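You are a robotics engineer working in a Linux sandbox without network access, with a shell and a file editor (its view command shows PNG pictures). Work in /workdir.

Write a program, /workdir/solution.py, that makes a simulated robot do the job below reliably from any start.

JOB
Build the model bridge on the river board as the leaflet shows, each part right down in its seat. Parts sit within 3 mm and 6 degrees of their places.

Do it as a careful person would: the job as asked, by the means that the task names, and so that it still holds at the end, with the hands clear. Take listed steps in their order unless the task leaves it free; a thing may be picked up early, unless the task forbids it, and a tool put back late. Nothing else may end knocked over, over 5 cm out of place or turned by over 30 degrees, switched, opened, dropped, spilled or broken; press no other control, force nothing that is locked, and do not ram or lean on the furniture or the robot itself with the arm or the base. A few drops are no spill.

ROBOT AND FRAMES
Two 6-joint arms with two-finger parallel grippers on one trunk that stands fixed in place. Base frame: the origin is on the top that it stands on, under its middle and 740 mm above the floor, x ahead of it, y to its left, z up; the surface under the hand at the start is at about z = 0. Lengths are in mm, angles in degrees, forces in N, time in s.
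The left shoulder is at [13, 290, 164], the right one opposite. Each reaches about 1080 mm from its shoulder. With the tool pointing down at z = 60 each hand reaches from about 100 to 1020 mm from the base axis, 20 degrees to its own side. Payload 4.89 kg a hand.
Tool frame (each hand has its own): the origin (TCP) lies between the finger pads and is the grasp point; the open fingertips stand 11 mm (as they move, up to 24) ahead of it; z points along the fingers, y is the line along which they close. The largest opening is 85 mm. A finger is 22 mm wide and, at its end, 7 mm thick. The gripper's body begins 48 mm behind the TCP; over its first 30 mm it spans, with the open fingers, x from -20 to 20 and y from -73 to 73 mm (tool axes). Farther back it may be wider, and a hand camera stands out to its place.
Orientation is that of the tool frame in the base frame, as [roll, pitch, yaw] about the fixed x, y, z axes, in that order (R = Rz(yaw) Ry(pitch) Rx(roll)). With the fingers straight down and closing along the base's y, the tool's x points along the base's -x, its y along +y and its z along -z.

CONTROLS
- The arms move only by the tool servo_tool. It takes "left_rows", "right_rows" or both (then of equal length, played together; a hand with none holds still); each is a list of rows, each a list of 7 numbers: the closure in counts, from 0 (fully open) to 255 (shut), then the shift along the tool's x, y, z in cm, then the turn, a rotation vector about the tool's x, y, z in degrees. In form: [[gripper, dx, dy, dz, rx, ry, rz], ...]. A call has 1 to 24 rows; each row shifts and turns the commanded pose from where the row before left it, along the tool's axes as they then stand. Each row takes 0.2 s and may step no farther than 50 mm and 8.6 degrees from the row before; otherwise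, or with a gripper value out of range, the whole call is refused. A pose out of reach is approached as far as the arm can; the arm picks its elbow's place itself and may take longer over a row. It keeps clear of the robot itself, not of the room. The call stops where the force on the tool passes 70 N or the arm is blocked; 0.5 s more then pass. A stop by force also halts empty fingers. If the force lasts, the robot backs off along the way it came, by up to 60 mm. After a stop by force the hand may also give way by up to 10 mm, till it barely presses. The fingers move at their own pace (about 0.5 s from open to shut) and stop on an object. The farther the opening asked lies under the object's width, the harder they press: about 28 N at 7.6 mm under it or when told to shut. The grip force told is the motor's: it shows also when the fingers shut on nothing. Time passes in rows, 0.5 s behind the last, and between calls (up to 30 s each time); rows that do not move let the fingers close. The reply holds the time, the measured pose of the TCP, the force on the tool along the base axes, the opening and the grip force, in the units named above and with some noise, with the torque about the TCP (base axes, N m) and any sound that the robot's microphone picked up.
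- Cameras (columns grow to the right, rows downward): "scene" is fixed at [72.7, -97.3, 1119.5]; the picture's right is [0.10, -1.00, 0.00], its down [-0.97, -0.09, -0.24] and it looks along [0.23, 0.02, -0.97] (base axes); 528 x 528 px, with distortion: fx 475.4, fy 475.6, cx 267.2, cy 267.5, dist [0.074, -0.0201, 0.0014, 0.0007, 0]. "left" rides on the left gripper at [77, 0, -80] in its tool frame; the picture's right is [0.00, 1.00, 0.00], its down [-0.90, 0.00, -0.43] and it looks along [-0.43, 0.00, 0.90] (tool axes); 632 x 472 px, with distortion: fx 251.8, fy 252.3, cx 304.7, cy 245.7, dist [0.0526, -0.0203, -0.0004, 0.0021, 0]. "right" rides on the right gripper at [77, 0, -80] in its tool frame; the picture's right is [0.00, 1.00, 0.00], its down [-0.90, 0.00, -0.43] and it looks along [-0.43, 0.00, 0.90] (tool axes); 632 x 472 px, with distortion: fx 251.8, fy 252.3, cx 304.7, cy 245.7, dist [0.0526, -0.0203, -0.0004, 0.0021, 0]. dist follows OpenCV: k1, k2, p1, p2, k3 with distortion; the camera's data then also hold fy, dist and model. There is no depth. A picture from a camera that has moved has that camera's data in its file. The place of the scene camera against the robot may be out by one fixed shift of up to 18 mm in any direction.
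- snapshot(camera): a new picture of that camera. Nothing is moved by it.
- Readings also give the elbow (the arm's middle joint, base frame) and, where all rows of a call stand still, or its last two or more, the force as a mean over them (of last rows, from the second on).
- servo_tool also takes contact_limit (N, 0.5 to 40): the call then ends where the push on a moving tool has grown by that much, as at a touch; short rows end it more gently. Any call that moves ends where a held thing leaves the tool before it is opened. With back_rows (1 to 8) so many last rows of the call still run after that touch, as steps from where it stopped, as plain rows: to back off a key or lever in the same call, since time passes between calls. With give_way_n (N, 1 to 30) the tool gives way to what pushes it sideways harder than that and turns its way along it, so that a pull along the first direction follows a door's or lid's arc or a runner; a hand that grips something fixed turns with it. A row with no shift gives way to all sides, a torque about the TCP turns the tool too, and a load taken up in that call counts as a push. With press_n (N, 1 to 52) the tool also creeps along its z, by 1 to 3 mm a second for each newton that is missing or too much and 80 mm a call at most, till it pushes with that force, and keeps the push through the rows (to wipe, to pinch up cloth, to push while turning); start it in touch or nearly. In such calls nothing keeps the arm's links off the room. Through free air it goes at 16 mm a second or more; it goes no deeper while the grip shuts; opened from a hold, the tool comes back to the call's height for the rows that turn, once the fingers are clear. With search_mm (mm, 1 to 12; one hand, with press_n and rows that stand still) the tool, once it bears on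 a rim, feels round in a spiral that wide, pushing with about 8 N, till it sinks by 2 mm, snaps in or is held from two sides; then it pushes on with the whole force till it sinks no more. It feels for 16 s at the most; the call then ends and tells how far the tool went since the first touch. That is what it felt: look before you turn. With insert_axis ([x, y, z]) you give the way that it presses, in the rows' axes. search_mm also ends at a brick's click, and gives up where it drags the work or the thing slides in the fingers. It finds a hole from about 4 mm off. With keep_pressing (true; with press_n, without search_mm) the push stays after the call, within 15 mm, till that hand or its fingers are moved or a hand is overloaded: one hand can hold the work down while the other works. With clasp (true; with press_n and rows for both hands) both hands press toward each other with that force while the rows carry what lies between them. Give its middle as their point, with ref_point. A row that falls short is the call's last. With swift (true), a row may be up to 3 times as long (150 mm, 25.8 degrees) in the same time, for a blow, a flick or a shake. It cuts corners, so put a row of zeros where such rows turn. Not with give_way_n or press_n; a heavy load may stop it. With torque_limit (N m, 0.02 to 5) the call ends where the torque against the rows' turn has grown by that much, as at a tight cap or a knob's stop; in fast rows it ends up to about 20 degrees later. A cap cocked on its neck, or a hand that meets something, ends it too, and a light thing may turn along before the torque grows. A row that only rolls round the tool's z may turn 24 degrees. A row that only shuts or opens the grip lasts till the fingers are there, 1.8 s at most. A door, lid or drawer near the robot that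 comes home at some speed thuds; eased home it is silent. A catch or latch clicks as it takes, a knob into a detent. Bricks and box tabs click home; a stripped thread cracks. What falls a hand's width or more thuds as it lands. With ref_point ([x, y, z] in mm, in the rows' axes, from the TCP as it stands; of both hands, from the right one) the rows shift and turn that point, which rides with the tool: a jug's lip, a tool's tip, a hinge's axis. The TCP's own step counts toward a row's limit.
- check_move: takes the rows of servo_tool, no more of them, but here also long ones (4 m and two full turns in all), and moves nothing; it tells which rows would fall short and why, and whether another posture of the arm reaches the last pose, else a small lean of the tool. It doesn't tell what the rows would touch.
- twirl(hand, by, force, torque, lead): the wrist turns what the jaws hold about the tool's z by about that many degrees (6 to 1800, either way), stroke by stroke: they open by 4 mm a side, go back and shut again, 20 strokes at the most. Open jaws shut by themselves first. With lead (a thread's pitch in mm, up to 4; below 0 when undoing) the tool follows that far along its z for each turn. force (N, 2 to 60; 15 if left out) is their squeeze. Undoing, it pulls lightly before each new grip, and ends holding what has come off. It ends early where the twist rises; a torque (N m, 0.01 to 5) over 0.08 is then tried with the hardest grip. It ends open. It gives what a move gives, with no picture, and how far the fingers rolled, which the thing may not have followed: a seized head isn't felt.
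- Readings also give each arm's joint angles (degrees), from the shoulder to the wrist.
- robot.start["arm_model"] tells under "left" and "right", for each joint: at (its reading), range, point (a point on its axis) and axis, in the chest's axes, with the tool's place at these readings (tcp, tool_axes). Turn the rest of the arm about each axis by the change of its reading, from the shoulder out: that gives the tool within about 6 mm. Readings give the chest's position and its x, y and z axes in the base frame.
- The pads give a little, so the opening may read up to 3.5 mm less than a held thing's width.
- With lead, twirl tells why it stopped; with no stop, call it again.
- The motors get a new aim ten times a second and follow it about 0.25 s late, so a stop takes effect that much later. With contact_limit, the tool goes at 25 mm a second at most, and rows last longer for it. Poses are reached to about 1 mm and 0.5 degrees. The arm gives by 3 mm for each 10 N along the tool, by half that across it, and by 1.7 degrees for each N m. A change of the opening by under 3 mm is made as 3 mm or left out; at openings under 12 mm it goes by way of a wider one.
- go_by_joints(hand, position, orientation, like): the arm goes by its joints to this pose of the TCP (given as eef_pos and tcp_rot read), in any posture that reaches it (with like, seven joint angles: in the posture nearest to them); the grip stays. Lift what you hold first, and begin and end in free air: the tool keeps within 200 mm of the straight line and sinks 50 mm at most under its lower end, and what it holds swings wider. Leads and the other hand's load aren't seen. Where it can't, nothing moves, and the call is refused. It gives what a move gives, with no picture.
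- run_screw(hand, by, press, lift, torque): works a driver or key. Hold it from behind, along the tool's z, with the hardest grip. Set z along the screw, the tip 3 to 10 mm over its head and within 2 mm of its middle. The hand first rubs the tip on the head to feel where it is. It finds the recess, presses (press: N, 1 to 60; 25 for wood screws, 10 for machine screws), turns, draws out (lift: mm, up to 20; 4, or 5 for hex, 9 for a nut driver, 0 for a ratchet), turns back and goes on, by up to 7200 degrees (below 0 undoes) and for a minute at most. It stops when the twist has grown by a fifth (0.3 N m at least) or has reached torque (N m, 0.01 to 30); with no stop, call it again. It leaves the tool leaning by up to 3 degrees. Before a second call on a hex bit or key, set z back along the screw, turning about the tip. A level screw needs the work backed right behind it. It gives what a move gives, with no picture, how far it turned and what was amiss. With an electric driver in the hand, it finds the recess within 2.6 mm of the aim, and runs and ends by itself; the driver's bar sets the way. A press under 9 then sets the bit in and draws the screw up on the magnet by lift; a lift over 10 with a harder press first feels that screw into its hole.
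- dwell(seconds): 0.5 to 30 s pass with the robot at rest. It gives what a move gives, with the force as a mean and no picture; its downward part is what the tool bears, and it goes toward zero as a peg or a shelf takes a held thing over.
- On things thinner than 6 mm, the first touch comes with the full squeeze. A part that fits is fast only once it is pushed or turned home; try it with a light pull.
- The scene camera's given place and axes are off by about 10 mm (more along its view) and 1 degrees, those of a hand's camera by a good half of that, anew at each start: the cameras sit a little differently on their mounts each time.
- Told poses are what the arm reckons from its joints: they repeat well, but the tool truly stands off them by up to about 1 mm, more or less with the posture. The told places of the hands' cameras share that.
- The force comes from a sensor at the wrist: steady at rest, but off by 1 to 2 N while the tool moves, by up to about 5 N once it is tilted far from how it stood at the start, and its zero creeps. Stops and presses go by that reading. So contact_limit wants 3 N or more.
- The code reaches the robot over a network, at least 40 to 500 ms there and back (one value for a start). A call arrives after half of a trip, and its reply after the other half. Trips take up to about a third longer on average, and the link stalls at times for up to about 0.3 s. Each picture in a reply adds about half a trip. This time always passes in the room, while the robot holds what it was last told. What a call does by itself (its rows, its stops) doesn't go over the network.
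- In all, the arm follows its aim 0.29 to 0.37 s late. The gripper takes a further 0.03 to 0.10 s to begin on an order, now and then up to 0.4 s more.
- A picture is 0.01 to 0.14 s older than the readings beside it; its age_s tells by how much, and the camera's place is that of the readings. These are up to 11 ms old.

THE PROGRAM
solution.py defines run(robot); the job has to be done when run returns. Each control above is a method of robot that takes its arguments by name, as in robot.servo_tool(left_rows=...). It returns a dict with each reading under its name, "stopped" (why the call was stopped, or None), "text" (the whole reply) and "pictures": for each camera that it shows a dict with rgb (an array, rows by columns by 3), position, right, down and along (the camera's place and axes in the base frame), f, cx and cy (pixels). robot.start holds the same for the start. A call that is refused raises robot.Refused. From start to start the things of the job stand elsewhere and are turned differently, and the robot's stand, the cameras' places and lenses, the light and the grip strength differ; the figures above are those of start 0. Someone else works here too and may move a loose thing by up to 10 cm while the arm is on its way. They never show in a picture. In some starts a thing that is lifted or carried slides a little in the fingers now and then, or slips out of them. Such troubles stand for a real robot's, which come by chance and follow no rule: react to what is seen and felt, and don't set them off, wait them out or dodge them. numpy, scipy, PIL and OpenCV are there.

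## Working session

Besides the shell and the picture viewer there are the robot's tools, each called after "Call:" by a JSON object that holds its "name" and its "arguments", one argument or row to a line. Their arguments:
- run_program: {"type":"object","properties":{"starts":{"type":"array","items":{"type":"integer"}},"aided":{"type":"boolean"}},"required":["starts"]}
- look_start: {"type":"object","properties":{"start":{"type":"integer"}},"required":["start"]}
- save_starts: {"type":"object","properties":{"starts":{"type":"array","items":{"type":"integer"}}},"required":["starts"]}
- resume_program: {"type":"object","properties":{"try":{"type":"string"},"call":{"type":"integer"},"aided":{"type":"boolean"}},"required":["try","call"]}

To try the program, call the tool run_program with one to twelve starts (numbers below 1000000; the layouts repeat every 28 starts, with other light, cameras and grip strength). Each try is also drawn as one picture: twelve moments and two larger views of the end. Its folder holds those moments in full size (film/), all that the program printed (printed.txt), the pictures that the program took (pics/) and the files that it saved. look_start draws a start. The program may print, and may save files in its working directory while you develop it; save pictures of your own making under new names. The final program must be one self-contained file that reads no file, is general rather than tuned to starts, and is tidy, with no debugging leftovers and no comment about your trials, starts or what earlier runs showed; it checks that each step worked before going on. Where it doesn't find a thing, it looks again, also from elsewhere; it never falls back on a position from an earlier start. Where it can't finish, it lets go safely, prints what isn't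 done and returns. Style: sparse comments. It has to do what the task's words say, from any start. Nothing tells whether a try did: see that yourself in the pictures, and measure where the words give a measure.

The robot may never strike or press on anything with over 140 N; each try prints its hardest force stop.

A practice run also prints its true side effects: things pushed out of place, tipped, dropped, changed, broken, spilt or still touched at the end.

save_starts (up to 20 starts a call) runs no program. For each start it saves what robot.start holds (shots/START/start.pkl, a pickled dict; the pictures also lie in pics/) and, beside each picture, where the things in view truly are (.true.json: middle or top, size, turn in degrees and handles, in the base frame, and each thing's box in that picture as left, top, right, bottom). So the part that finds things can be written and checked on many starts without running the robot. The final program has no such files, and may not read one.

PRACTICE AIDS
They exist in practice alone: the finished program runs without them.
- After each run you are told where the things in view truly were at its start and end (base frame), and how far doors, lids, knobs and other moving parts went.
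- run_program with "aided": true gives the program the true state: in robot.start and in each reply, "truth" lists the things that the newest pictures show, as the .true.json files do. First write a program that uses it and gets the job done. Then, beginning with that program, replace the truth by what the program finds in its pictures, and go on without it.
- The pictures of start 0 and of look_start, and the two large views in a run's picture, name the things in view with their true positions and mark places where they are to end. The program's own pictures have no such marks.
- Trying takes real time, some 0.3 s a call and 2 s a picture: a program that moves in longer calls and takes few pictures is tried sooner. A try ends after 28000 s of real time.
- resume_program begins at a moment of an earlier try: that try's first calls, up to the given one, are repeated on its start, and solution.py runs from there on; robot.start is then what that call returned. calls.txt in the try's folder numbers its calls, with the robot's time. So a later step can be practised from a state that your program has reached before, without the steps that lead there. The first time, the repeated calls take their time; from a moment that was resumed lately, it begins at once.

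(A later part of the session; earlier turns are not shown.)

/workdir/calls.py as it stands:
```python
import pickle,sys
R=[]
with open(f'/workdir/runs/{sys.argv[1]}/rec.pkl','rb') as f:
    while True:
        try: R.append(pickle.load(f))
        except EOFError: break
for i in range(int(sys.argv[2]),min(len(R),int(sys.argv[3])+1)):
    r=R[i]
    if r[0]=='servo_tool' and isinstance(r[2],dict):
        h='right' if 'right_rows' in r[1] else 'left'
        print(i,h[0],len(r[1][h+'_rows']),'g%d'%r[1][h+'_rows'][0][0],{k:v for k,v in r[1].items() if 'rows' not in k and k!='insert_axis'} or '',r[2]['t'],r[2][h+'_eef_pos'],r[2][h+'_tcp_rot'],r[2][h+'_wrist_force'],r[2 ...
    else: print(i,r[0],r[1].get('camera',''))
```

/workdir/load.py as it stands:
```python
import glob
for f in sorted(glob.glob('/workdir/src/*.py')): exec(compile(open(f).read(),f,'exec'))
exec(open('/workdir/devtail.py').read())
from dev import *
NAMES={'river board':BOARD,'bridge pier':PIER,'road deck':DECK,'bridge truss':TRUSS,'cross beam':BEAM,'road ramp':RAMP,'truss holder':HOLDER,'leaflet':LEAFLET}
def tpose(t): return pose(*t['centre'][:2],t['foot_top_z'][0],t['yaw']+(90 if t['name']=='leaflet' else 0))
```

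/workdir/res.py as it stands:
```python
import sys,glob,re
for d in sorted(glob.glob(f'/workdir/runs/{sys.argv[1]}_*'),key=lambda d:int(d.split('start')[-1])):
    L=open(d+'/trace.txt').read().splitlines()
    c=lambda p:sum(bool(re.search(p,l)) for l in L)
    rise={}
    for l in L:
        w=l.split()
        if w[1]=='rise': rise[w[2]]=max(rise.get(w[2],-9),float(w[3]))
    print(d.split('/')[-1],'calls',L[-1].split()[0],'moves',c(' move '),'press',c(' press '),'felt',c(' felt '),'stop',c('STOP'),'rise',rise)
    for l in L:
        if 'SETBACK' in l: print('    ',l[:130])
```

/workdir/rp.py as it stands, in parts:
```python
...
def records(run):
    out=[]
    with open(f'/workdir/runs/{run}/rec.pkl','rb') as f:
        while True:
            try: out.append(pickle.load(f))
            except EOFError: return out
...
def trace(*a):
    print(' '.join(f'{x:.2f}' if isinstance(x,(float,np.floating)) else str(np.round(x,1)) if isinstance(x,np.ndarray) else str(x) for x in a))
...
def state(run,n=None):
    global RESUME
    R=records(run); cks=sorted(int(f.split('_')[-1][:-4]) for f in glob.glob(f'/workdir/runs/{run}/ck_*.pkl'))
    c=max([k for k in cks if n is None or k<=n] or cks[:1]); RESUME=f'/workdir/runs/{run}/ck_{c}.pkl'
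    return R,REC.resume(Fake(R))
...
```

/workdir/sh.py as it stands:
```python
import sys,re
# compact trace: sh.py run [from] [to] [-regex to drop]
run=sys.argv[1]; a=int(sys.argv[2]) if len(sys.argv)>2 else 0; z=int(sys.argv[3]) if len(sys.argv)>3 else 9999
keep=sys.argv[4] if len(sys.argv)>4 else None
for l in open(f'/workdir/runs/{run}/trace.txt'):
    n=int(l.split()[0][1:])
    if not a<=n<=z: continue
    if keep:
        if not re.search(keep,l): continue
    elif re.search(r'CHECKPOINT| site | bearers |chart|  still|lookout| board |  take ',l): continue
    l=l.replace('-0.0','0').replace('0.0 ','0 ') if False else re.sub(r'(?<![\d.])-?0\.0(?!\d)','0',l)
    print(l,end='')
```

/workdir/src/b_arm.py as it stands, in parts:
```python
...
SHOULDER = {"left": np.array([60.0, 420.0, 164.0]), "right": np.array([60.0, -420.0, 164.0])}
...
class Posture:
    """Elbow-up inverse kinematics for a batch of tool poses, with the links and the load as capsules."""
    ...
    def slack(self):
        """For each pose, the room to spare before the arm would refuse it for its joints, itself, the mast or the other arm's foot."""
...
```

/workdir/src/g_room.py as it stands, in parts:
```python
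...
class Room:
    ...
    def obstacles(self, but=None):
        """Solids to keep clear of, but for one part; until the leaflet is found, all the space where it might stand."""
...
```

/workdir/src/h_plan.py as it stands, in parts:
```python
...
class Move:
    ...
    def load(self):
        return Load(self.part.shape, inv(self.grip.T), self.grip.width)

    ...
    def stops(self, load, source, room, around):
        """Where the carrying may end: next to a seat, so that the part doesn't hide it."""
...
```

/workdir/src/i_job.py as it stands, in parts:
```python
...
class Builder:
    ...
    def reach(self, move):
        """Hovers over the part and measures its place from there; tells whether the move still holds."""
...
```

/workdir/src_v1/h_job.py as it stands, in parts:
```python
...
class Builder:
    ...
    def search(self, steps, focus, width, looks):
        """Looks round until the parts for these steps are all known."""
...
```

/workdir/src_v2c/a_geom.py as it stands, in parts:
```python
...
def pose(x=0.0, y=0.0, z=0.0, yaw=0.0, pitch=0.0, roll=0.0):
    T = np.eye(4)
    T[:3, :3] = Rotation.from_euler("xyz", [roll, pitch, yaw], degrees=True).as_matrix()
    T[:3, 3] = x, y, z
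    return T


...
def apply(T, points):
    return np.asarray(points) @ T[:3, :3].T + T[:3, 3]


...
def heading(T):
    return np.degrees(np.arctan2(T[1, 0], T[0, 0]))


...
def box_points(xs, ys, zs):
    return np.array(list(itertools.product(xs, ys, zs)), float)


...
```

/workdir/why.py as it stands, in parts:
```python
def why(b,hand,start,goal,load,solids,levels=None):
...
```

Call:
{"name": "run_program", "arguments": {
  "starts": [57,55,35,32,39,34]
}}

```text
start 57: the program ran to its end; ended at 776 s after 408 calls; force stops 0; side effects: none; picture: runs/024_start57/film.png
truly, at the start (base frame, mm): river board middle [192.0, 110.0, 10.0], turned -91.0 degrees; bridge pier middle [301.0, 169.0, 23.0], turned -13.0 degrees; road ramp middle [353.0, -344.0, 24.0], turned 146.0 degrees; bridge pier middle [77.0, 217.0, 23.0], turned 141.0 degrees; road deck middle [316.0, 452.0, 7.0], turned 3.0 degrees; bridge truss middle [294.0, -36.0, 48.0], turned -80.0 degrees; bridge truss middle [337.0, -29.0, 48.0], turned -80.0 degrees; cross beam middle [272.0, -248.0, 10.0], turned 88.0 degrees; cross beam middle [79.0, -79.0, 10.0], turned -118.0 degrees; cross beam middle [457.0, -226.0, 10.0], turned 173.0 degrees; leaflet middle [502.0, 117.0, 133.0], turned -87.0 degrees; truss holder middle [315.0, -33.0, 13.0], turned -80.0 degrees
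truly, at the end (base frame, mm): river board middle [192.0, 110.0, 10.0], turned -91.0 degrees; bridge pier middle [194.0, 198.0, 37.0], turned -91.0 degrees; road ramp middle [188.0, -50.0, 38.0], turned 89.0 degrees; bridge pier middle [190.0, 22.0, 37.0], turned 89.0 degrees; road ramp middle [195.0, 270.0, 38.0], turned -91.0 degrees; road deck middle [193.0, 110.0, 55.0], turned 89.0 degrees; bridge truss middle [171.0, 111.0, 89.0], turned -91.0 degrees; bridge truss middle [215.0, 110.0, 89.0], turned -91.0 degrees; cross beam middle [192.0, 69.0, 122.0], turned 89.0 degrees; cross beam middle [194.0, 152.0, 122.0], turned -92.0 degrees; cross beam middle [193.0, 111.0, 122.0], turned 89.0 degrees; truss holder middle [315.0, -33.0, 13.0], turned -80.0 degrees; leaflet middle [502.0, 117.0, 133.0], turned -87.0 degrees
a beam does not seem to be in its seat
a beam does not seem to be in its seat
a beam does not seem to be in its seat
a beam does not seem to be in its seat
The bridge is built.

start 55: the program ran to its end; ended at 566 s after 370 calls; force stops 0; side effects: none; picture: runs/024_start55/film.png
truly, at the start (base frame, mm): river board middle [295.0, 31.0, 10.0], turned -90.0 degrees; bridge pier middle [427.0, 177.0, 23.0], turned 36.0 degrees; bridge pier middle [364.0, 306.0, 23.0], turned 143.0 degrees; road ramp middle [339.0, -471.0, 24.0], turned -10.0 degrees; road deck middle [296.0, 409.0, 7.0], turned -170.0 degrees; bridge truss middle [410.0, 34.0, 48.0], turned -90.0 degrees; bridge truss middle [454.0, 34.0, 48.0], turned -90.0 degrees; cross beam middle [107.0, 23.0, 10.0], turned -113.0 degrees; cross beam middle [421.0, -121.0, 10.0], turned -112.0 degrees; cross beam middle [483.0, -241.0, 10.0], turned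 20.0 degrees; leaflet middle [600.0, 34.0, 133.0], turned -88.0 degrees; truss holder middle [432.0, 34.0, 13.0], turned -90.0 degrees
truly, at the end (base frame, mm): river board middle [294.0, 31.0, 10.0], turned -90.0 degrees; bridge pier middle [294.0, -57.0, 37.0], turned 90.0 degrees; road ramp middle [294.0, -129.0, 38.0], turned 90.0 degrees; bridge pier middle [295.0, 119.0, 37.0], turned 90.0 degrees; road ramp middle [338.0, -422.0, 22.0], turned -6.0 degrees; road deck middle [294.0, 31.0, 55.0], turned -90.0 degrees; bridge truss middle [316.0, 32.0, 89.0], turned -90.0 degrees; bridge truss middle [272.0, 32.0, 89.0], turned -90.0 degrees; cross beam middle [294.0, 73.0, 122.0], turned -90.0 degrees; cross beam middle [294.0, 32.0, 122.0], turned -91.0 degrees; cross beam middle [294.0, -10.0, 122.0], turned 90.0 degrees; antler piece middle [315.0, 549.0, 56.0], turned -90.0 degrees; moose muzzle middle [315.0, 587.0, 38.0], turned -90.0 degrees; fir sapling middle [315.0, 625.0, 44.0], turned -90.0 degrees; slotted holder middle [315.0, 625.0, 13.0], turned -90.0 degrees
the ramp slipped out of the right hand
the left hand found no way to the ramp
the left hand found no way to the ramp
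no way was found to bring a ramp to its seat
no way was found to bring a ramp to its seat
no way was found to bring a ramp to its seat
no way was found to bring a ramp to its seat
no way was found to bring a ramp to its seat
no way was found to bring a ramp to its seat
no way was found to bring a ramp to its seat
no way was found to bring a ramp to its seat
no way was found to bring a ramp to its seat
no way was found to bring a ramp to its seat
no way was found to bring a ramp to its seat
no way was found to bring a ramp to its seat
Not in place: 1 x ramp

start 35: the program ran to its end; ended at 346 s after 152 calls; force stops 0; side effects: none; picture: runs/024_start35/film.png
truly, at the start (base frame, mm): river board middle [259.0, -13.0, 10.0], turned 88.0 degrees; bridge pier middle [149.0, 277.0, 23.0], turned 1.0 degrees; road ramp middle [498.0, -286.0, 24.0], turned -109.0 degrees; bridge pier middle [285.0, 257.0, 23.0], turned -112.0 degrees; road ramp middle [202.0, -368.0, 24.0], turned -103.0 degrees; road deck middle [242.0, 430.0, 7.0], turned -11.0 degrees; bridge truss middle [377.0, 78.0, 48.0], turned -88.0 degrees; bridge truss middle [421.0, 79.0, 48.0], turned -88.0 degrees; cross beam middle [430.0, -209.0, 10.0], turned 15.0 degrees; cross beam middle [415.0, -351.0, 10.0], turned 14.0 degrees; cross beam middle [410.0, -76.0, 10.0], turned -160.0 degrees; leaflet middle [604.0, 20.0, 133.0], turned -90.0 degrees; truss holder middle [399.0, 79.0, 13.0], turned -88.0 degrees
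truly, at the end (base frame, mm): river board middle [259.0, -13.0, 10.0], turned 88.0 degrees; bridge pier middle [257.0, -100.0, 37.0], turned 88.0 degrees; road ramp middle [498.0, -286.0, 24.0], turned -109.0 degrees; bridge pier middle [261.0, 75.0, 37.0], turned -92.0 degrees; road ramp middle [202.0, -368.0, 24.0], turned -103.0 degrees; road deck middle [184.0, -18.0, 19.0], turned -91.0 degrees; bridge truss middle [377.0, 78.0, 48.0], turned -88.0 degrees; bridge truss middle [421.0, 79.0, 48.0], turned -88.0 degrees; cross beam middle [430.0, -209.0, 10.0], turned 15.0 degrees; cross beam middle [415.0, -351.0, 10.0], turned 14.0 degrees; cross beam middle [410.0, -76.0, 10.0], turned -160.0 degrees; antler piece middle [315.0, 549.0, 56.0], turned -90.0 degrees; moose muzzle middle [315.0, 587.0, 38.0], turned -90.0 degrees; fir sapling middle [315.0, 625.0, 44.0], turned -90.0 degrees; moose scarf middle [315.0, 663.0, 43.0], turned -90.0 degrees; slotted holder middle [315.0, 625.0, 13.0], turned -90.0 degrees
the pier is no longer where it was
the deck has swung round between the pads
no way was found to bring a deck to its seat
no way was found to bring a deck to its seat
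no way was found to bring a deck to its seat
no way was found to bring a deck to its seat
no way was found to bring a deck to its seat
no way was found to bring a deck to its seat
no way was found to bring a deck to its seat
no way was found to bring a deck to its seat
no way was found to bring a deck to its seat
no way was found to bring a deck to its seat
no way was found to bring a deck to its seat
Not in place: 1 x deck, 2 x truss, 3 x beam, 2 x ramp

start 32: the program ran to its end; ended at 1227 s after 7670 calls; force stops 0; side effects: none; picture: runs/024_start32/film.png
truly, at the start (base frame, mm): river board middle [198.0, -32.0, 10.0], turned -87.0 degrees; bridge pier middle [375.0, 240.0, 23.0], turned 160.0 degrees; road ramp middle [446.0, -395.0, 24.0], turned 125.0 degrees; bridge pier middle [449.0, 330.0, 23.0], turned -65.0 degrees; road ramp middle [322.0, -338.0, 24.0], turned 176.0 degrees; road deck middle [229.0, 450.0, 7.0], turned -10.0 degrees; bridge truss middle [381.0, 17.0, 48.0], turned -69.0 degrees; bridge truss middle [422.0, 33.0, 48.0], turned -69.0 degrees; cross beam middle [343.0, 144.0, 10.0], turned -153.0 degrees; cross beam middle [301.0, -240.0, 10.0], turned -160.0 degrees; cross beam middle [418.0, -117.0, 10.0], turned 176.0 degrees; leaflet middle [596.0, 41.0, 133.0], turned -91.0 degrees; truss holder middle [401.0, 25.0, 13.0], turned -69.0 degrees
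truly, at the end (base frame, mm): river board middle [198.0, -32.0, 10.0], turned -87.0 degrees; bridge pier middle [194.0, 55.0, 37.0], turned 93.0 degrees; road ramp middle [446.0, -395.0, 24.0], turned 125.0 degrees; bridge pier middle [202.0, -120.0, 37.0], turned -87.0 degrees; road ramp middle [322.0, -338.0, 24.0], turned 176.0 degrees; road deck middle [263.0, 458.0, 7.0], turned -4.0 degrees; bridge truss middle [381.0, 17.0, 48.0], turned -69.0 degrees; bridge truss middle [422.0, 33.0, 48.0], turned -69.0 degrees; cross beam middle [343.0, 144.0, 10.0], turned -153.0 degrees; cross beam middle [301.0, -240.0, 10.0], turned -160.0 degrees; cross beam middle [418.0, -117.0, 10.0], turned 176.0 degrees; antler piece middle [315.0, 549.0, 56.0], turned -90.0 degrees; moose muzzle middle [315.0, 587.0, 38.0], turned -90.0 degrees; fir sapling middle [315.0, 625.0, 44.0], turned -90.0 degrees; slotted holder middle [315.0, 625.0, 13.0], turned -90.0 degrees
no way was found to carry the deck
the right hand was stopped: it fell short
the left hand found no way to the deck
the left hand found no way to the deck
no way was found to bring a deck to its seat
the left hand found no way to the deck
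the left hand found no way to the deck
no way was found to bring a deck to its seat
the left hand found no way to the deck
the left hand found no way to the deck
no way was found to bring a deck to its seat
the left hand found no way to the deck
Not in place: 1 x deck, 2 x truss, 3 x beam, 2 x ramp

start 39: the program ran to its end; ended at 559 s after 321 calls; force stops 0; side effects: none; picture: runs/024_start39/film.png
truly, at the start (base frame, mm): river board middle [200.0, -15.0, 10.0], turned -89.0 degrees; bridge pier middle [361.0, 167.0, 23.0], turned 22.0 degrees; road ramp middle [189.0, -310.0, 24.0], turned -170.0 degrees; bridge pier middle [226.0, 282.0, 23.0], turned -50.0 degrees; road ramp middle [289.0, -453.0, 24.0], turned 159.0 degrees; road deck middle [274.0, 365.0, 7.0], turned 3.0 degrees; bridge truss middle [303.0, -24.0, 48.0], turned -83.0 degrees; bridge truss middle [347.0, -19.0, 48.0], turned -83.0 degrees; cross beam middle [504.0, -241.0, 10.0], turned 89.0 degrees; cross beam middle [372.0, -362.0, 10.0], turned 160.0 degrees; cross beam middle [361.0, -147.0, 10.0], turned 52.0 degrees; leaflet middle [557.0, 30.0, 133.0], turned -91.0 degrees; truss holder middle [325.0, -21.0, 13.0], turned -83.0 degrees
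truly, at the end (base frame, mm): river board middle [200.0, -16.0, 10.0], turned -90.0 degrees; bridge pier middle [199.0, 73.0, 37.0], turned 90.0 degrees; road ramp middle [201.0, -175.0, 38.0], turned 91.0 degrees; bridge pier middle [200.0, -103.0, 37.0], turned -90.0 degrees; road ramp middle [199.0, 144.0, 38.0], turned -90.0 degrees; road deck middle [200.0, -15.0, 55.0], turned 90.0 degrees; bridge truss middle [222.0, -14.0, 89.0], turned -90.0 degrees; bridge truss middle [178.0, -15.0, 89.0], turned -90.0 degrees; cross beam middle [200.0, 28.0, 122.0], turned -90.0 degrees; cross beam middle [200.0, -56.0, 122.0], turned 90.0 degrees; cross beam middle [199.0, -14.0, 122.0], turned 90.0 degrees; truss holder middle [325.0, -21.0, 13.0], turned -83.0 degrees; antler piece middle [265.0, 499.0, 56.0], turned -90.0 degrees; moose muzzle middle [265.0, 537.0, 38.0], turned -90.0 degrees; fir sapling middle [265.0, 575.0, 44.0], turned -90.0 degrees; moose scarf middle [265.0, 613.0, 43.0], turned -90.0 degrees
the ramp is no longer where it was
The bridge is built.

start 34: the program ran to its end; ended at 473 s after 284 calls; force stops 0; side effects: none; picture: runs/024_start34/film.png
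truly, at the start (base frame, mm): river board middle [240.0, 14.0, 10.0], turned -84.0 degrees; bridge pier middle [455.0, 230.0, 23.0], turned 22.0 degrees; road ramp middle [390.0, -265.0, 24.0], turned -33.0 degrees; bridge pier middle [384.0, 195.0, 23.0], turned -38.0 degrees; road ramp middle [256.0, -320.0, 24.0], turned -7.0 degrees; road deck middle [232.0, 404.0, 7.0], turned 148.0 degrees; bridge truss middle [409.0, -64.0, 48.0], turned -75.0 degrees; bridge truss middle [451.0, -52.0, 48.0], turned -75.0 degrees; cross beam middle [506.0, -329.0, 10.0], turned 50.0 degrees; cross beam middle [396.0, -170.0, 10.0], turned 87.0 degrees; cross beam middle [535.0, -239.0, 10.0], turned 123.0 degrees; leaflet middle [613.0, 79.0, 133.0], turned -91.0 degrees; truss holder middle [430.0, -58.0, 13.0], turned -75.0 degrees
truly, at the end (base frame, mm): river board middle [240.0, 14.0, 10.0], turned -85.0 degrees; bridge pier middle [248.0, -73.0, 37.0], turned 95.0 degrees; road ramp middle [225.0, 173.0, 38.0], turned -84.0 degrees; bridge pier middle [232.0, 102.0, 37.0], turned -85.0 degrees; road ramp middle [255.0, -145.0, 38.0], turned 95.0 degrees; road deck middle [240.0, 14.0, 55.0], turned 96.0 degrees; bridge truss middle [219.0, 12.0, 89.0], turned -84.0 degrees; bridge truss middle [262.0, 16.0, 89.0], turned -84.0 degrees; cross beam middle [245.0, -28.0, 122.0], turned 96.0 degrees; cross beam middle [241.0, 14.0, 122.0], turned 96.0 degrees; cross beam middle [237.0, 56.0, 122.0], turned 96.0 degrees; truss holder middle [430.0, -58.0, 13.0], turned -75.0 degrees; leaflet middle [613.0, 79.0, 133.0], turned -91.0 degrees
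The bridge is built.
```

```bash
cd /workdir && python res.py 024
```

```text
024_start32 calls #7668 moves 10 press 2 felt 1 stop 0 rise {'pier': 0.8}
     #94 SETBACK no way was found to carry the deck 142.00 None
     #99 SETBACK the right hand was stopped: it fell short 184.00 None
     #6888 SETBACK the left hand found no way to the deck 985.90 None
     #6961 SETBACK the left hand found no way to the deck 996.40 None
     #7061 SETBACK no way was found to bring a deck to its seat 1011.50 None
     #7148 SETBACK the left hand found no way to the deck 1057.90 None
     #7233 SETBACK the left hand found no way to the deck 1091.70 None
     #7321 SETBACK no way was found to bring a deck to its seat 1095.20 None
     #7408 SETBACK the left hand found no way to the deck 1140.80 None
     #7493 SETBACK the left hand found no way to the deck 1174.70 None
     #7581 SETBACK no way was found to bring a deck to its seat 1178.40 None
     #7668 SETBACK the left hand found no way to the deck 1224.20 None
024_start34 calls #283 moves 10 press 10 felt 2 stop 0 rise {'pier': 2.01, 'deck': 0.45, 'truss': 1.62, 'beam': 0.95, 'ramp': 1.7}
024_start35 calls #152 moves 4 press 2 felt 1 stop 0 rise {'pier': 0.69}
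     #64 SETBACK the pier is no longer where it was 109.30 [148.2 276.5 23.7]
     #98 SETBACK the deck has swung round between the pads 165.80 None
     #112 SETBACK no way was found to bring a deck to its seat 205.10 None
     #116 SETBACK no way was found to bring a deck to its seat 219.90 None
     #120 SETBACK no way was found to bring a deck to its seat 234.00 None
     #124 SETBACK no way was found to bring a deck to its seat 247.70 None
     #128 SETBACK no way was found to bring a deck to its seat 261.50 None
     #132 SETBACK no way was found to bring a deck to its seat 275.40 None
     #136 SETBACK no way was found to bring a deck to its seat 290.10 None
     #140 SETBACK no way was found to bring a deck to its seat 304.10 None
     #144 SETBACK no way was found to bring a deck to its seat 317.80 None
     #148 SETBACK no way was found to bring a deck to its seat 331.90 None
     #152 SETBACK no way was found to bring a deck to its seat 346.00 None
024_start39 calls #320 moves 12 press 10 felt 0 stop 0 rise {'pier': 1.11, 'deck': 0.15, 'truss': 0.28, 'beam': 1.73, 'ramp': 2.44}
     #235 SETBACK the ramp is no longer where it was 401.40 [187.1 -310.1 23.3]
024_start55 calls #370 moves 14 press 9 felt 0 stop 1 rise {'pier': 1.04, 'deck': 0.11, 'truss': 0.41, 'beam': 2.11, 'ramp': 0.61}
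     #243 SETBACK the ramp slipped out of the right hand 415.20 [363.2 -450.7 120.8]
     #273 SETBACK the left hand found no way to the ramp 449.00 None
     #281 SETBACK the left hand found no way to the ramp 452.20 None
     #326 SETBACK no way was found to bring a ramp to its seat 529.70 None
     #330 SETBACK no way was found to bring a ramp to its seat 532.90 None
     #334 SETBACK no way was found to bring a ramp to its seat 536.20 None
     #338 SETBACK no way was found to bring a ramp to its seat 539.40 None
     #342 SETBACK no way was found to bring a ramp to its seat 542.70 None
     #346 SETBACK no way was found to bring a ramp to its seat 546.00 None
     #350 SETBACK no way was found to bring a ramp to its seat 549.20 None
     #354 SETBACK no way was found to bring a ramp to its seat 552.50 None
     #358 SETBACK no way was found to bring a ramp to its seat 555.80 None
     #362 SETBACK no way was found to bring a ramp to its seat 559.00 None
     #366 SETBACK no way was found to bring a ramp to its seat 562.30 None
     #370 SETBACK no way was found to bring a ramp to its seat 565.50 None
024_start57 calls #407 moves 11 press 12 felt 3 stop 0 rise {'pier': 0.91, 'deck': 0.13, 'truss': 0.1, 'beam': 5.02, 'ramp': 2.44}
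     #323 SETBACK a beam does not seem to be in its seat 625.80 [191.5 69.1 121.9]
     #344 SETBACK a beam does not seem to be in its seat 663.10 [191.9 69.2 122.2]
     #365 SETBACK a beam does not seem to be in its seat 699.90 [191.8 69.0 122.1]
     #386 SETBACK a beam does not seem to be in its seat 736.50 [191.8 69.0 122.1]
```

```bash
cd /workdir && export OMP_NUM_THREADS=1 OPENBLAS_NUM_THREADS=1 && python sh.py 024_start32 74 100 . | cut -c1-200; cat > t1.py <<'E'
exec(open('rp.py').read())
R=records('024_start32')
for i in range(78,104):
    r=R[i]
    if r[0]=='check_move': print(i,list(r[1]),r[2]['text'][:230])
    elif r[0]=='servo_tool':
        h='right' if 'right_rows' in r[1] else 'left'; import re; m=re.search('out of reach.*',r[2]['text'])
        print(i,h,len(r[1][h+'_rows']),r[2][h+'_eef_pos'],r[2][h+'_tcp_rot'],r[2][h+'_finger_gap'],r[2][h+'_joint angles'][0],m and m.group(0)[45:200])
E
python t1.py
```

```text
#75  press [0.1 -0.1 0.2 -0.1 0 0] [0.7 -2.2 7.8] False
#78  site 537 0.67 [0.3 -0.1 0.3 -0.1 0 0]
#78   still pier 121 0.72 [0.2 0.2 0 0.4 -0.7 0] 0.73 [0.4 0.2 0 0.4 -0.9 0] 113.80
#78   rise pier 0.35 -0.35
#78 SEATED pier 175 0.69 [0 0.1 0.4 -0.3 0 -0.2] 0.69 [-0.1 -0.4 1.0 -0.6 0.2 -0.1] 113.80
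#78   rise pier 0.54 0.26
#78 CHECKPOINT
#78   chart deck right 3.09 True True 11
#78 move deck right 3.09 [231.9 450.6 23.9] 169.67 9.98 78 to [197.8 -32.1 48.3] True
#88 confirm deck 0.82 0.66 0.88 290 [1.3 0.4 -0.3 -0.4 0.1 -0.1]
#93 took False 57.90 [1.4 1.2 2.4 -0.1 0.1 -0.1] [0.2 -0.8 0.7]
#94 SETBACK no way was found to carry the deck 142.00 None
#94 CHECKPOINT
#96 laid deck [256.8 461.3 61.9 -0.3 -0.1 169.5] 61.48
#99 SETBACK the right hand was stopped: it fell short 184.00 None
#99 CHECKPOINT
79 right 2 [453.5, -489.3, 380.2] [179.8, -0.1, 170.0] 78.1 -29.7 None
80 ['right_rows'] every row is in reach
81 right 6 [445.4, -316.0, 380.5] [179.9, 0.1, -165.0] 78.1 -4.6 None
82 ['left_rows'] every row is in reach
83 left 24 [446.5, 318.0, 498.7] [-179.7, 0.1, 165.2] 32.0 -5.0 None
84 left 1 [446.4, 317.9, 498.6] [-179.7, 0.1, 165.1] 32.0 -5.0 None
85 ['right_rows'] every row is in reach
86 right 24 [230.8, 451.7, 86.9] [179.5, 10.0, -10.5] 78.1 67.6 None
87 right 1 [230.9, 451.8, 87.2] [179.6, 10.0, -10.5] 78.1 67.6 None
89 right 1 [229.8, 451.5, 78.4] [-179.9, 10.0, -10.4] 78.1 67.6 None
90 right 11 [229.7, 451.7, 26.1] [-179.9, 10.0, -10.4] 78.1 67.6 None
91 right 2 [229.8, 451.7, 26.1] [-179.9, 10.0, -10.4] 62.1 67.6 None
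92 right 2 [229.8, 451.7, 26.2] [-179.9, 10.0, -10.4] 57.9 67.6 None
93 right 2 [229.8, 451.7, 26.3] [180.0, 10.0, -10.4] 57.9 67.6 None
94 right 8 [256.9, 461.1, 50.1] [-179.9, 9.6, -10.5] 57.9 66.3 None
95 right 4 [256.8, 461.3, 91.4] [-179.8, 9.8, -10.6] 57.9 66.3 None
96 right 24 [257.3, 461.2, 87.5] [-179.9, 9.9, -10.5] 57.9 66.2 None
97 right 2 [256.3, 460.8, 87.1] [-179.9, 9.9, -10.5] 70.4 66.3 None
98 right 6 [255.7, 459.1, 124.3] [-179.6, 9.9, -10.5] 70.4 66.3 n: row 3 (row 3: joint 3 at its end (1 is at the shoulder); short by 8.0 mm and 0.0 degrees)
99 right 1 [257.2, 459.7, 102.7] [180.0, 10.0, -10.2] 70.4 66.2 None
100 ['right_rows'] right hand would fall short: row 1 (row 1: joint 3 at its end (1 is at the shoulder); short by 11.0 mm and 0.0 degrees; another posture of the arm reaches the last pose)
101 ['right_rows'] right hand would fall short: row 1 (row 1: joint 3 at its end (1 is at the shoulder); short by 11.0 mm and 0.0 degrees; another posture of the arm reaches the last pose)
102 ['right_rows'] right hand would fall short: row 1 (row 1: joint 3 at its end (1 is at the shoulder); short by 11.0 mm and 0.0 degrees; another posture of the arm reaches the last pose)
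103 ['right_rows'] right hand would fall short: row 1 (row 1: joint 3 at its end (1 is at the shoulder); short by 11.0 mm and 0.0 degrees; another posture of the arm reaches the last pose)
```

```bash
cd /workdir && export OMP_NUM_THREADS=1 OPENBLAS_NUM_THREADS=1 && python sh.py 024_start35 80 116 . | cut -c1-200; python calls.py 024_start35 88 106
```

```text
#80  down [0.5 -0.6 5.5 0.1 0 -0.1] [-0.7 -0.8 0.1] True
#82  press [0.6 -0.7 0.7 0.1 -0.1 -0.1] [-1.4 1.3 8.0] False
#85  site 544 0.71 [0.3 0.4 0 0 0.1 0.1]
#85   still pier 155 0.76 [0.3 0.1 -0.2 -0.2 -0.1 -0.2] 0.76 [0.7 0.2 -0.5 -0.2 -0.1 -0.1] 142.20
#85   rise pier -0.06 -0.30
#85 SEATED pier 152 0.68 [0 -0.5 0 -0.2 0 -0.2] 0.67 [0.2 -1.0 0.7 -0.7 -0.3 -0.3] 142.20
#85   rise pier 0.09 -0.14
#85 CHECKPOINT
#85   chart deck right 2.60 True True 14
#85 move deck right 2.60 [242.0 430.2 21.5] 169.36 0.36 78 to [257.9 -12.7 48.0] True
#89 confirm deck 0.88 0.74 0.89 301 [-0.5 0.1 0.5 0.4 0 0]
#94 took False 58.00 [0.4 0 -1.1 0 -0.3 0.1] [0.8 0.1 0.1]
#98  held 284 0.17 -22.94 [-0.3 0 1.0 0.8 1.1 0] 0.80 104.25 [-1.4 0.1 0.6 0 21.6 0.1]
#98 SETBACK the deck has swung round between the pads 165.80 None
#98 CHECKPOINT
#100 laid deck [202.6 -12.8 86.4 -17.0 17.3 87.4] 47.88
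#105  site 496 0.65 [0 -0.5 -0.8 0.2 -0.1 -0.2]
#105   still pier 188 0.64 [-0.6 0.1 0 0.5 0.3 0.4] 0.65 [-2.7 0.7 2.8 1.3 1.8 1.2] 178.50
#105   rise pier 0.33 -0.28
#105 SEATED pier 115 0.73 [0.3 -0.1 0.2 0.1 -0.1 -0.2] 0.56 [4.8 0.7 3.0 1.3 -7.4 -0.3] 178.50
#105   rise pier 0.24 0.09
#108  site 550 0.69 [-0.1 0.2 0.6 0 0.1 0]
#108   still pier 201 0.67 [-0.2 0.7 0.1 1.0 -0.1 0.7] 0.74 [7.1 4.1 -7.4 5.1 -7.9 1.7] 182.30
#108   rise pier 0.57 -0.41
#108 SEATED pier 116 0.74 [0.4 0 0.1 0.5 -0.3 -0.1] 0.61 [4.3 -2.5 2.1 -3.8 -6.4 0.6] 182.30
#108   rise pier 0.41 -0.22
#112 SETBACK no way was found to bring a deck to its seat 205.10 None
#112 CHECKPOINT
#116 SETBACK no way was found to bring a deck to its seat 219.90 None
#116 CHECKPOINT
88 r 20 g21  150.0 [241.5, 430.4, 80.1] [-179.7, -0.1, -10.5] [0.5, 0.1, 0.0] 78.0  
89 snapshot right
90 r 1 g21  151.8 [241.6, 430.1, 73.0] [179.9, -0.4, -10.5] [0.8, 0.2, 0.0] 78.0  
91 r 11 g21 {'contact_limit': 8} 155.1 [242.1, 430.2, 20.9] [179.9, -0.4, -10.5] [0.8, 0.0, -0.2] 78.0  
92 r 2 g69  156.5 [242.1, 430.2, 20.9] [179.9, -0.4, -10.5] [1.0, 0.1, 0.0] 62.0  
93 r 2 g90  157.8 [242.1, 430.1, 20.9] [179.9, -0.4, -10.5] [0.8, -0.1, -0.1] 58.0  
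94 r 2 g255  159.2 [242.2, 430.1, 20.9] [-180.0, -0.4, -10.5] [0.9, -0.4, 0.6] 58.0  
95 r 7 g255  161.4 [262.5, 430.3, 45.3] [180.0, -1.1, -10.4] [2.1, -0.1, -5.9] 58.0  
96 check_move 
97 r 16 g255  165.8 [202.2, -10.5, 115.0] [-179.9, -0.7, -91.5] [-0.3, 0.1, -1.7] 58.0  
98 snapshot right
99 r 4 g255  168.1 [202.2, -10.4, 155.4] [-179.9, -0.7, -91.5] [0.3, 0.1, -1.9] 58.0  
100 r 24 g255 {'contact_limit': 3.5} 172.7 [202.8, -10.8, 106.2] [-179.9, -0.7, -91.5] [0.8, 0.0, -1.7] 58.0 stopped in row 20 (r 
101 r 2 g45  174.2 [202.7, -10.7, 106.2] [-179.9, -0.7, -91.5] [0.7, -0.1, -0.9] 70.4  
102 r 6 g45  176.2 [202.0, -11.3, 165.3] [-179.9, -0.7, -91.5] [0.9, -0.2, -0.9] 70.4  
103 check_move 
104 r 6 g45  178.5 [266.6, 5.0, 239.5] [-180.0, 0.2, -115.9] [-0.3, 0.1, -0.7] 70.4  
105 snapshot right
106 check_move 
```

```bash
cd /workdir && export OMP_NUM_THREADS=1 OPENBLAS_NUM_THREADS=1 && cat > t1.py <<'E'
exec(open('rp.py').read())
import re
for d in sorted(glob.glob('runs/01[56]_*')+glob.glob('runs/02[04]_*')):
    run=d[5:]
    if run=='024_start32' : continue
    L=open(d+'/trace.txt').read().splitlines(); R=None; mv=None
    for k,l in enumerate(L):
        w=l.split()
        if w[1]=='move': mv=w
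        if w[1]=='took' and w[2]=='False' and mv[2]=='deck':
            R=R or records(run); n=int(w[0][1:]); h=mv[3]; a,b=R[n][2],R[n+1][2]
            held=next((x for x in L[k+1:k+4] if ' held ' in x or 'STOP' in x),'')
            m=re.findall(r'\[([^\]]*)\]',held); sw=m[-1].split()[4] if m else held[5:50]
            T=pose(*a[h+'_eef_pos'],*a[h+'_tcp_rot'][::-1]); yaw=heading(T)
            c=apply(pose(*T[:2,3],0,yaw),box_points((-103,103),np.linspace(-29,29,9),(0,))); r=np.linalg.norm((c-SHOULDER['left'])[:,:2],axis=1).min()
            df=np.array(b[h+'_wrist_force'])-a[h+'_wrist_force']; dm=np.array(b[h+'_moment'])-a[h+'_moment']
            print(run,h[0],np.round(T[:2,3]),'r %.0f'%r,'F',df.round(1),'M',dm.round(2),'swing',sw)
E
python t1.py
```

```text
015_start14 r [450. 340.] r 292 F [-0.9  0.4 -5.6] M [ 0.05 -0.13 -0.02] swing -0.0
015_start15 l [333. 415.] r 170 F [-0.7  0.9 -1.2] M [-0.16 -0.02 -0.03] swing -0.0
016_start13 l [216.  50.] r 333 F [ 0.2  0.8 -2. ] M [-0.11  0.14 -0.06] swing 0.1
016_start14 l [451. 340.] r 293 F [-0.1  0.2 -1.1] M [-0.06  0.01  0.  ] swing -0.0
016_start18 l [270. 353.] r 114 F [ 1.9  1.1 -7.4] M [-0.14  0.   -0.22] swing 0.1
016_start21 l [452. 341.] r 307 F [ 0.3 -0.2 -0.7] M [ 0.03  0.04 -0.02] swing -0.2
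016_start26 l [344. -10.] r 409 F [-0.3  0.2 -2.3] M [-0.16 -0.15 -0.01] swing -0.2
016_start5 l [279. 354.] r 125 F [ 1.3 -0.2 -2.5] M [-0.03  0.1   0.01] swing 
016_start5 l [281. 361.] r 122 F [-0.3  0.1 -0.5] M [-0.01 -0.04  0.  ] swing -0.1
016_start9 l [367. 455.] r 203 F [ 0.2  0.6 -1.3] M [-0.06  0.02  0.  ] swing TOP stopped in row 23 (left hand): the held t
016_start9 l [386. 318.] r 301 F [-0.4  0.8 -1.1] M [-0.18 -0.06  0.02] swing STOP stopped in row 3 (left hand): the held t
016_start9 l [387. 316.] r 303 F [ 0.2 -0.1 -1.4] M [ 0.08  0.   -0.03] swing 0.2
020_start28 l [292. 423.] r 132 F [-0.5  0.  -2.2] M [ 0.04 -0.07  0.  ] swing 0.0
020_start31 l [462. 328.] r 308 F [ 0.3  0.3 -5.3] M [-0.13 -0.2   0.06] swing 0.8
020_start32 l [233. 449.] r 69 F [ 0.9  0.2 -4. ] M [ 0.   -0.12  0.01] swing TOP stopped in row 5 (left hand): the held th
020_start32 l [237. 453.] r 76 F [ 1.2 -0.5 -3. ] M [-0.03 -0.21  0.07] swing -29.6
020_start32 l [322. 280.] r 194 F [ 0.5  0.6 -2.9] M [-0.08 -0.09  0.03] swing 0.2
020_start32 l [282. 240.] r 192 F [-0.2  0.  -1.5] M [0.02 0.16 0.03] swing -0.1
020_start33 l [278. 354.] r 124 F [-0.4 -0.2 -2.6] M [-0.08 -0.2  -0.05] swing 
020_start33 l [282. 360.] r 123 F [ 0.5 -0.2 -1.2] M [ 0.01  0.15 -0.05] swing -0.1
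020_start34 l [252. 392.] r 90 F [ 0.9  0.5 -3.7] M [-0.09 -0.18 -0.02] swing 6.2
020_start35 l [246. 430.] r 79 F [ 0.4 -0.4 -4.5] M [ 0.03 -0.2  -0.07] swing 17.9
020_start36 l [371. 359.] r 210 F [ 0.2  0.2 -3.8] M [-0.04 -0.17 -0.05] swing -0.1
020_start38 l [334. 344.] r 267 F [-0.3 -0.4 -1.8] M [ 0.07 -0.05 -0.04] swing STOP stopped in row 7 (left hand): the held t
020_start38 l [368. 333.] r 303 F [-0.1  0.1 -2. ] M [-0.14 -0.06 -0.03] swing 0.2
020_start39 l [276. 365.] r 116 F [ 1.5  0.9 -5.8] M [-0.05  0.18  0.  ] swing -0.3
020_start39 l [322. 239.] r 213 F [-0.1 -0.1 -1.6] M [ 0.02 -0.03  0.  ] swing 0.1
020_start39 l [320. 240.] r 212 F [ 0.5 -0.1 -2.3] M [0.11 0.04 0.03] swing 0.0
020_start39 l [321. 240.] r 212 F [ 0.3  0.4 -2. ] M [0.07 0.06 0.  ] swing 0.1
020_start39 l [320. 239.] r 212 F [-0.2  0.  -1.8] M [ 0.   -0.02 -0.04] swing -0.1
020_start39 l [321. 240.] r 212 F [ 0.2 -0.1 -1.9] M [0.14 0.08 0.01] swing 0.1
020_start39 l [320. 240.] r 211 F [-0.5 -0.3 -1.4] M [ 0.04 -0.02 -0.03] swing 0.0
020_start39 l [320. 240.] r 212 F [-0.2  0.8 -2.8] M [-0.21 -0.13 -0.09] swing 0.1
020_start39 l [322. 240.] r 213 F [-0.6  0.7 -1.6] M [ 0.    0.02 -0.03] swing -0.2
020_start39 l [320. 240.] r 212 F [ 0.1  0.2 -1.1] M [ 0.05  0.05 -0.01] swing 0.1
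020_start39 l [321. 239.] r 213 F [ 0.6 -0.1 -1.3] M [ 0.04  0.14 -0.01] swing 0.0
020_start39 l [321. 238.] r 214 F [ 0.1 -0.3 -2.1] M [ 0.06  0.05 -0.05] swing -0.0
020_start40 l [404. 354.] r 266 F [ 0.1  1.  -2.8] M [-0.19 -0.09 -0.09] swing -0.1
024_start34 r [230. 403.] r 69 F [ 0.2  0.4 -5.6] M [-0.15 -0.48 -0.07] swing 3.8
024_start35 r [242. 430.] r 76 F [ 1.2  0.3 -6.5] M [ 0.05 -0.22  0.12] swing 21.6
024_start39 l [276. 366.] r 116 F [ 0.2  0.4 -1.7] M [-0.05  0.1   0.03] swing -0.1
024_start55 r [255. 404.] r 89 F [ 0.7  0.  -3.5] M [-0.01 -0.09 -0.09] swing 0.1
024_start57 l [317. 452.] r 156 F [ 0.6  0.5 -5.6] M [ 0.03 -0.02 -0.07] swing -0.2
```

```bash
cd /workdir && export OMP_NUM_THREADS=1 OPENBLAS_NUM_THREADS=1 && ls runs/024_start35 runs/024_start35/film | head -40; cat > t1.py <<'E'
exec(open('rp.py').read())
R=records('024_start35')
a=R[89][2]['pictures']['right']['rgb']; b=R[0][2]['pictures']['scene']['rgb']
b=cv2.resize(b[100:336,0:200],None,fx=2,fy=2,interpolation=cv2.INTER_CUBIC)
cv2.imwrite('v1.png',cv2.cvtColor(np.hstack([a,b]),cv2.COLOR_RGB2BGR))
E
python t1.py
```

```text
runs/024_start35:
calls.txt
ck_0.pkl
ck_112.pkl
ck_116.pkl
ck_120.pkl
ck_124.pkl
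ck_128.pkl
ck_132.pkl
ck_136.pkl
ck_140.pkl
ck_144.pkl
ck_148.pkl
ck_30.pkl
ck_58.pkl
ck_64.pkl
ck_85.pkl
ck_98.pkl
film
film.png
notes.pkl
pics
printed.txt
rec.pkl
solution.py
trace.txt

runs/024_start35/film:
00_0s.png
01_20s.png
02_41s.png
03_70s.png
04_87s.png
05_109s.png
06_129s.png
07_155s.png
08_195s.png
09_245s.png
10_287s.png
11_346s.png
```

View /workdir/v1.png

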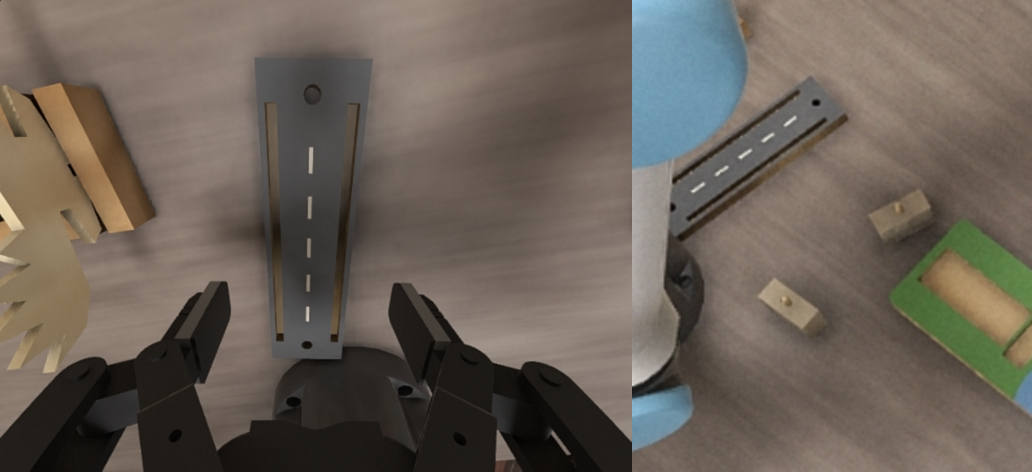

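```bash
cd /workdir && export OMP_NUM_THREADS=1 OPENBLAS_NUM_THREADS=1 && cat > t1.py <<'E'
exec(open('rp.py').read()); exec(open('why.py').read())
R,b=state('024_start32',94); a=b.arms; h='right'; load=a.load[h]
P=Posture(h,a.aim[h],load); print('bend',P.bend,'slack',P.slack())
tg=b.planner.failures[0][0]
st=list(tg.stops(load,a.aim[h],b.room,b.room.obstacles())); print(len(st))
why(b,h,a.aim[h],st[0],load,b.room.obstacles(),[24,66,120])
for i in (95,98,99):
    rd=R[i][2]; P=Posture(h,pose(*rd[h+'_eef_pos'],*rd[h+'_tcp_rot'][::-1])); print(i,P.bend,rd[h+'_joint angles'],rd['stopped'])
print(R[96][2]['stopped'],R[96][2]['right_wrist_force'],R[95][2]['right_wrist_force'])
E
python t1.py; python sh.py 024_start55 232 330 | cut -c1-200;  python sh.py 024_start57 318 345 . | cut -c1-200 | grep -v 'pier\|ramp'
```

```text
bend [19.94] slack [9.15]
14
ends slack [ 9.1 44.7] pan [66.2 41.2] roll [103.6  51.2] link [13.7 40. ] margin 40.00 39.70 low [23.1 95.1]
24 2 False slack 2.85 0 12 roll 5.25 link 40.00 cl -4.86
24 2 True slack 11.36 0 12 roll 4.74 link 40.00 cl -4.94
66 2 False slack 2.85 3 15 roll 5.34 link 30.12 cl 5.92
66 2 True slack 9.15 0 15 roll 4.77 link 30.12 cl 0.88
120 2 False slack -99.00 2 19 roll 5.34 link 32.88 cl 35.45
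120 2 True slack -99.00 2 19 roll 4.77 link 32.88 cl 35.22
120 3 False slack -99.00 2 24 roll 7.31 link 32.88 cl 39.70
120 3 True slack -99.00 2 24 roll 7.19 link 32.88 cl 35.53
120 3 False slack -99.00 2 21 roll 5.99 link 32.88 cl 35.41
120 3 True slack -99.00 2 21 roll 5.82 link 32.88 cl 35.40
120 3 False slack -99.00 2 26 roll 8.41 link 32.88 cl 39.70
120 3 True slack -99.00 2 26 roll 8.61 link 32.88 cl 35.55
detours 20
95 [12.07] [66.3, 72.2, 0.0, 11.9, 82.1, 80.5, -103.2] None
98 [2.59] [66.3, 75.2, 0.0, 1.1, 74.3, 80.3, -103.4] None
99 [8.43] [66.2, 73.3, 0.0, 8.0, 78.9, 80.3, -103.8] None
stopped in row 4 (right hand): the force on the tool changed by as much as was asked; the commanded pose now lies on the row's line, as far along as the tool got [0.2, -1.5, -1.0] [1.0, -0.5, -2.0]
#235 confirm ramp 0.58 0.86 1.00 210 [2.5 -2.3 -2.1 0.1 -0.1 1.5]
#240 took False 43.90 [-0.6 -0.5 -0.4 0.1 0 0] [-0.1 -0.4 0.3]
#243 STOP stopped in row 6 (right hand): the held thing left the tool; the commanded pose is now the measured one
#243 SETBACK the ramp slipped out of the right hand 415.20 [363.2 -450.7 120.8]
#246   rise beam -0.06 -0.23
#246   rise beam -0.01 -0.21
#246 SEATED beam 169 0.92 [0 -0.2 -0.2 0 0.3 0] 0.92 [-0.5 -0.4 -0.9 -0.1 0.7 0] 419.00
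#246   rise beam -0.13 -0.23
#249   rise beam 0.46 -0.21
#249   rise beam 0.33 -0.14
#249 SEATED beam 177 0.78 [-1.4 0.3 1.0 -1.2 5.2 0.2] 0.86 [-1.7 0 2.5 -6.8 6.9 0.6] 423.00
#249   rise beam 2.11 -0.18
#261 examined ramp [352.8 -432.5 27.6] 4 0.79 0.87 4.00 [335.3 -445.7 20.8 -89.7 4.1 -4.8]
#261 move ramp left 24.52 [189.2 -329.5 36.9] 301.94 40.13 54 to [293.1 -128.2 15.0] True
#273 SETBACK the left hand found no way to the ramp 449.00 None
#273 move ramp left 26.02 [189.2 -329.5 36.9] 121.94 40.13 54 to [293.1 -128.2 15.0] True
#281 SETBACK the left hand found no way to the ramp 452.20 None
#281 move ramp right 19.87 [165.7 -291.5 25.4] 301.97 45.13 64 to [120.0 -160.0 0] False
#285 confirm ramp 0.74 0.80 1.00 216 [4.1 -0.6 -2.1 0.1 -0.9 0]
#290 took False 43.90 [0 0 0.8 0.1 0.1 0.1] [-1.6 -1.9 0.2]
#294 laid ramp [120.3 -159.4 0.1 -0.2 -0.1 0.1] -0.06
#296 move ramp right 1.41 [134.3 -159.3 33.4] 0.09 0.00 64 to [293.1 -128.2 15.0] True
#302 confirm ramp 0.62 0.83 1.00 210 [-2.5 0.1 1.3 0 -0.2 -0.1]
#307 took False 43.90 [0 0.1 0.3 0.4 0.1 -0.3] [0 -0.4 0.4]
#311  held 210 0.64 47.82 [0.3 0 -0.4 -0.3 0 0.1] 0.63 46.55 [1.2 0.3 -1.2 0.1 -0.8 0.1]
#314  held 210 0.65 49.01 [0 0 0 0 0 0] 0.64 48.69 [0.9 0.3 -0.9 0.4 -0.9 0]
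#316  down [2.0 -2.0 7.1 -6.2 -4.1 -0.2] [-0.6 -0.5 -1.1] False
#317  slide [-0.1 0.4 5.9 -6.3 -4.5 -0.1] [6.6 -2.7 1.5] False
#318  right [-0.4 0.3 -0.2 0 -0.3 0.2] [-1.6 1.5 4.3] False
#319  press [-0.2 0.1 -0.3 0 -0.3 0.1] [-2.1 2.1 7.8] False
#322 SEATED ramp 192 0.75 [0 -0.2 0.4 -0.2 -0.1 -0.2] 0.75 [0 -0.5 0.5 -0.7 -0.1 -0.4] 523.10
#322   rise ramp 0.61 0.28
#326 SETBACK no way was found to bring a ramp to its seat 529.70 None
#330 SETBACK no way was found to bring a ramp to its seat 532.90 None
#320  site 1094 0.68 [0.9 2.0 -1.0 0.1 0 -0.6]
#320   still beam 145 0.88 [-0.1 0 -0.3 0.1 0.3 0] 0.88 [-0.6 -0.1 -1.1 0.1 0.8 0] 621.00
#320   rise beam -0.25 -0.44
#320   still beam 133 0.77 [-0.2 0.4 -0.1 1.0 0.6 -0.4] 0.80 [0.2 1.0 1.3 3.1 0.8 -0.7] 621.00
#320   rise beam 0.43 -0.71
#320   still beam 152 0.93 [-0.3 -0.4 -0.1 0.2 0.4 -0.2] 0.93 [-0.3 -0.4 -0.2 0.2 0.5 -0.2] 621.00
#320   rise beam 0.04 -0.20
#323  site 1459 0.63 [-0.4 0 -0.1 0.1 0.1 0.2]
#323   still beam 178 0.74 [-2.2 0.3 1.8 -2.0 6.9 0.4] 0.86 [-3.2 -0.4 1.3 -6.0 10.4 0.7] 625.80
#323   rise beam 3.51 -0.01
#323 SETBACK a beam does not seem to be in its seat 625.80 [191.5 69.1 121.9]
#323 CHECKPOINT
#338 examined beam [205.6 69.3 20.0] 4 0.80 0.88 4.00 [191.7 69.2 111.9 -0.6 0.7 88.9]
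#338 CHECKPOINT
#341  site 1078 0.70 [0.2 -0.3 0.2 -0.1 -0.1 -0.2]
#341   still beam 133 0.81 [-0.1 0.4 0.1 0.9 0.7 -0.5] 0.78 [-0.1 0.6 0.3 1.7 1.1 -0.5] 658.30
#341   rise beam 0.61 -0.48
#341   still beam 152 0.94 [-0.3 -0.4 -0.1 0.2 0.7 -0.2] 0.94 [-0.3 -0.2 0 0.7 0.8 -0.2] 658.30
#341   rise beam 0.08 -0.22
#341 SEATED beam 145 0.88 [0 -0.1 -0.2 -0.1 0.4 0.1] 0.88 [-0.4 -0.2 -0.8 -0.3 0.8 0.2] 658.30
#341   rise beam -0.08 -0.25
#344  site 1519 0.63 [-0.1 -0.1 0 0.1 0.1 0.1]
#344   still beam 106 0.87 [0.1 0.1 0.6 -3.9 0 0] 0.82 [0.5 6.3 13.9 -1.0 -1.6 0.1] 663.10
#344   rise beam 2.73 -1.49
#344   still beam 149 0.63 [0.2 0 0.7 -0.4 -1.1 -0.1] 0.64 [-0.2 0.2 2.8 -5.4 -1.2 -1.2] 663.10
#344   rise beam 0.96 0.37
#344 SEATED beam 182 0.72 [-2.4 0.5 1.6 -1.5 7.5 0.2] 0.91 [0.5 -0.2 1.3 -6.8 0 1.4] 663.10
#344   rise beam 3.04 -0.06
#344 SETBACK a beam does not seem to be in its seat 663.10 [191.9 69.2 122.2]
#344 CHECKPOINT
```

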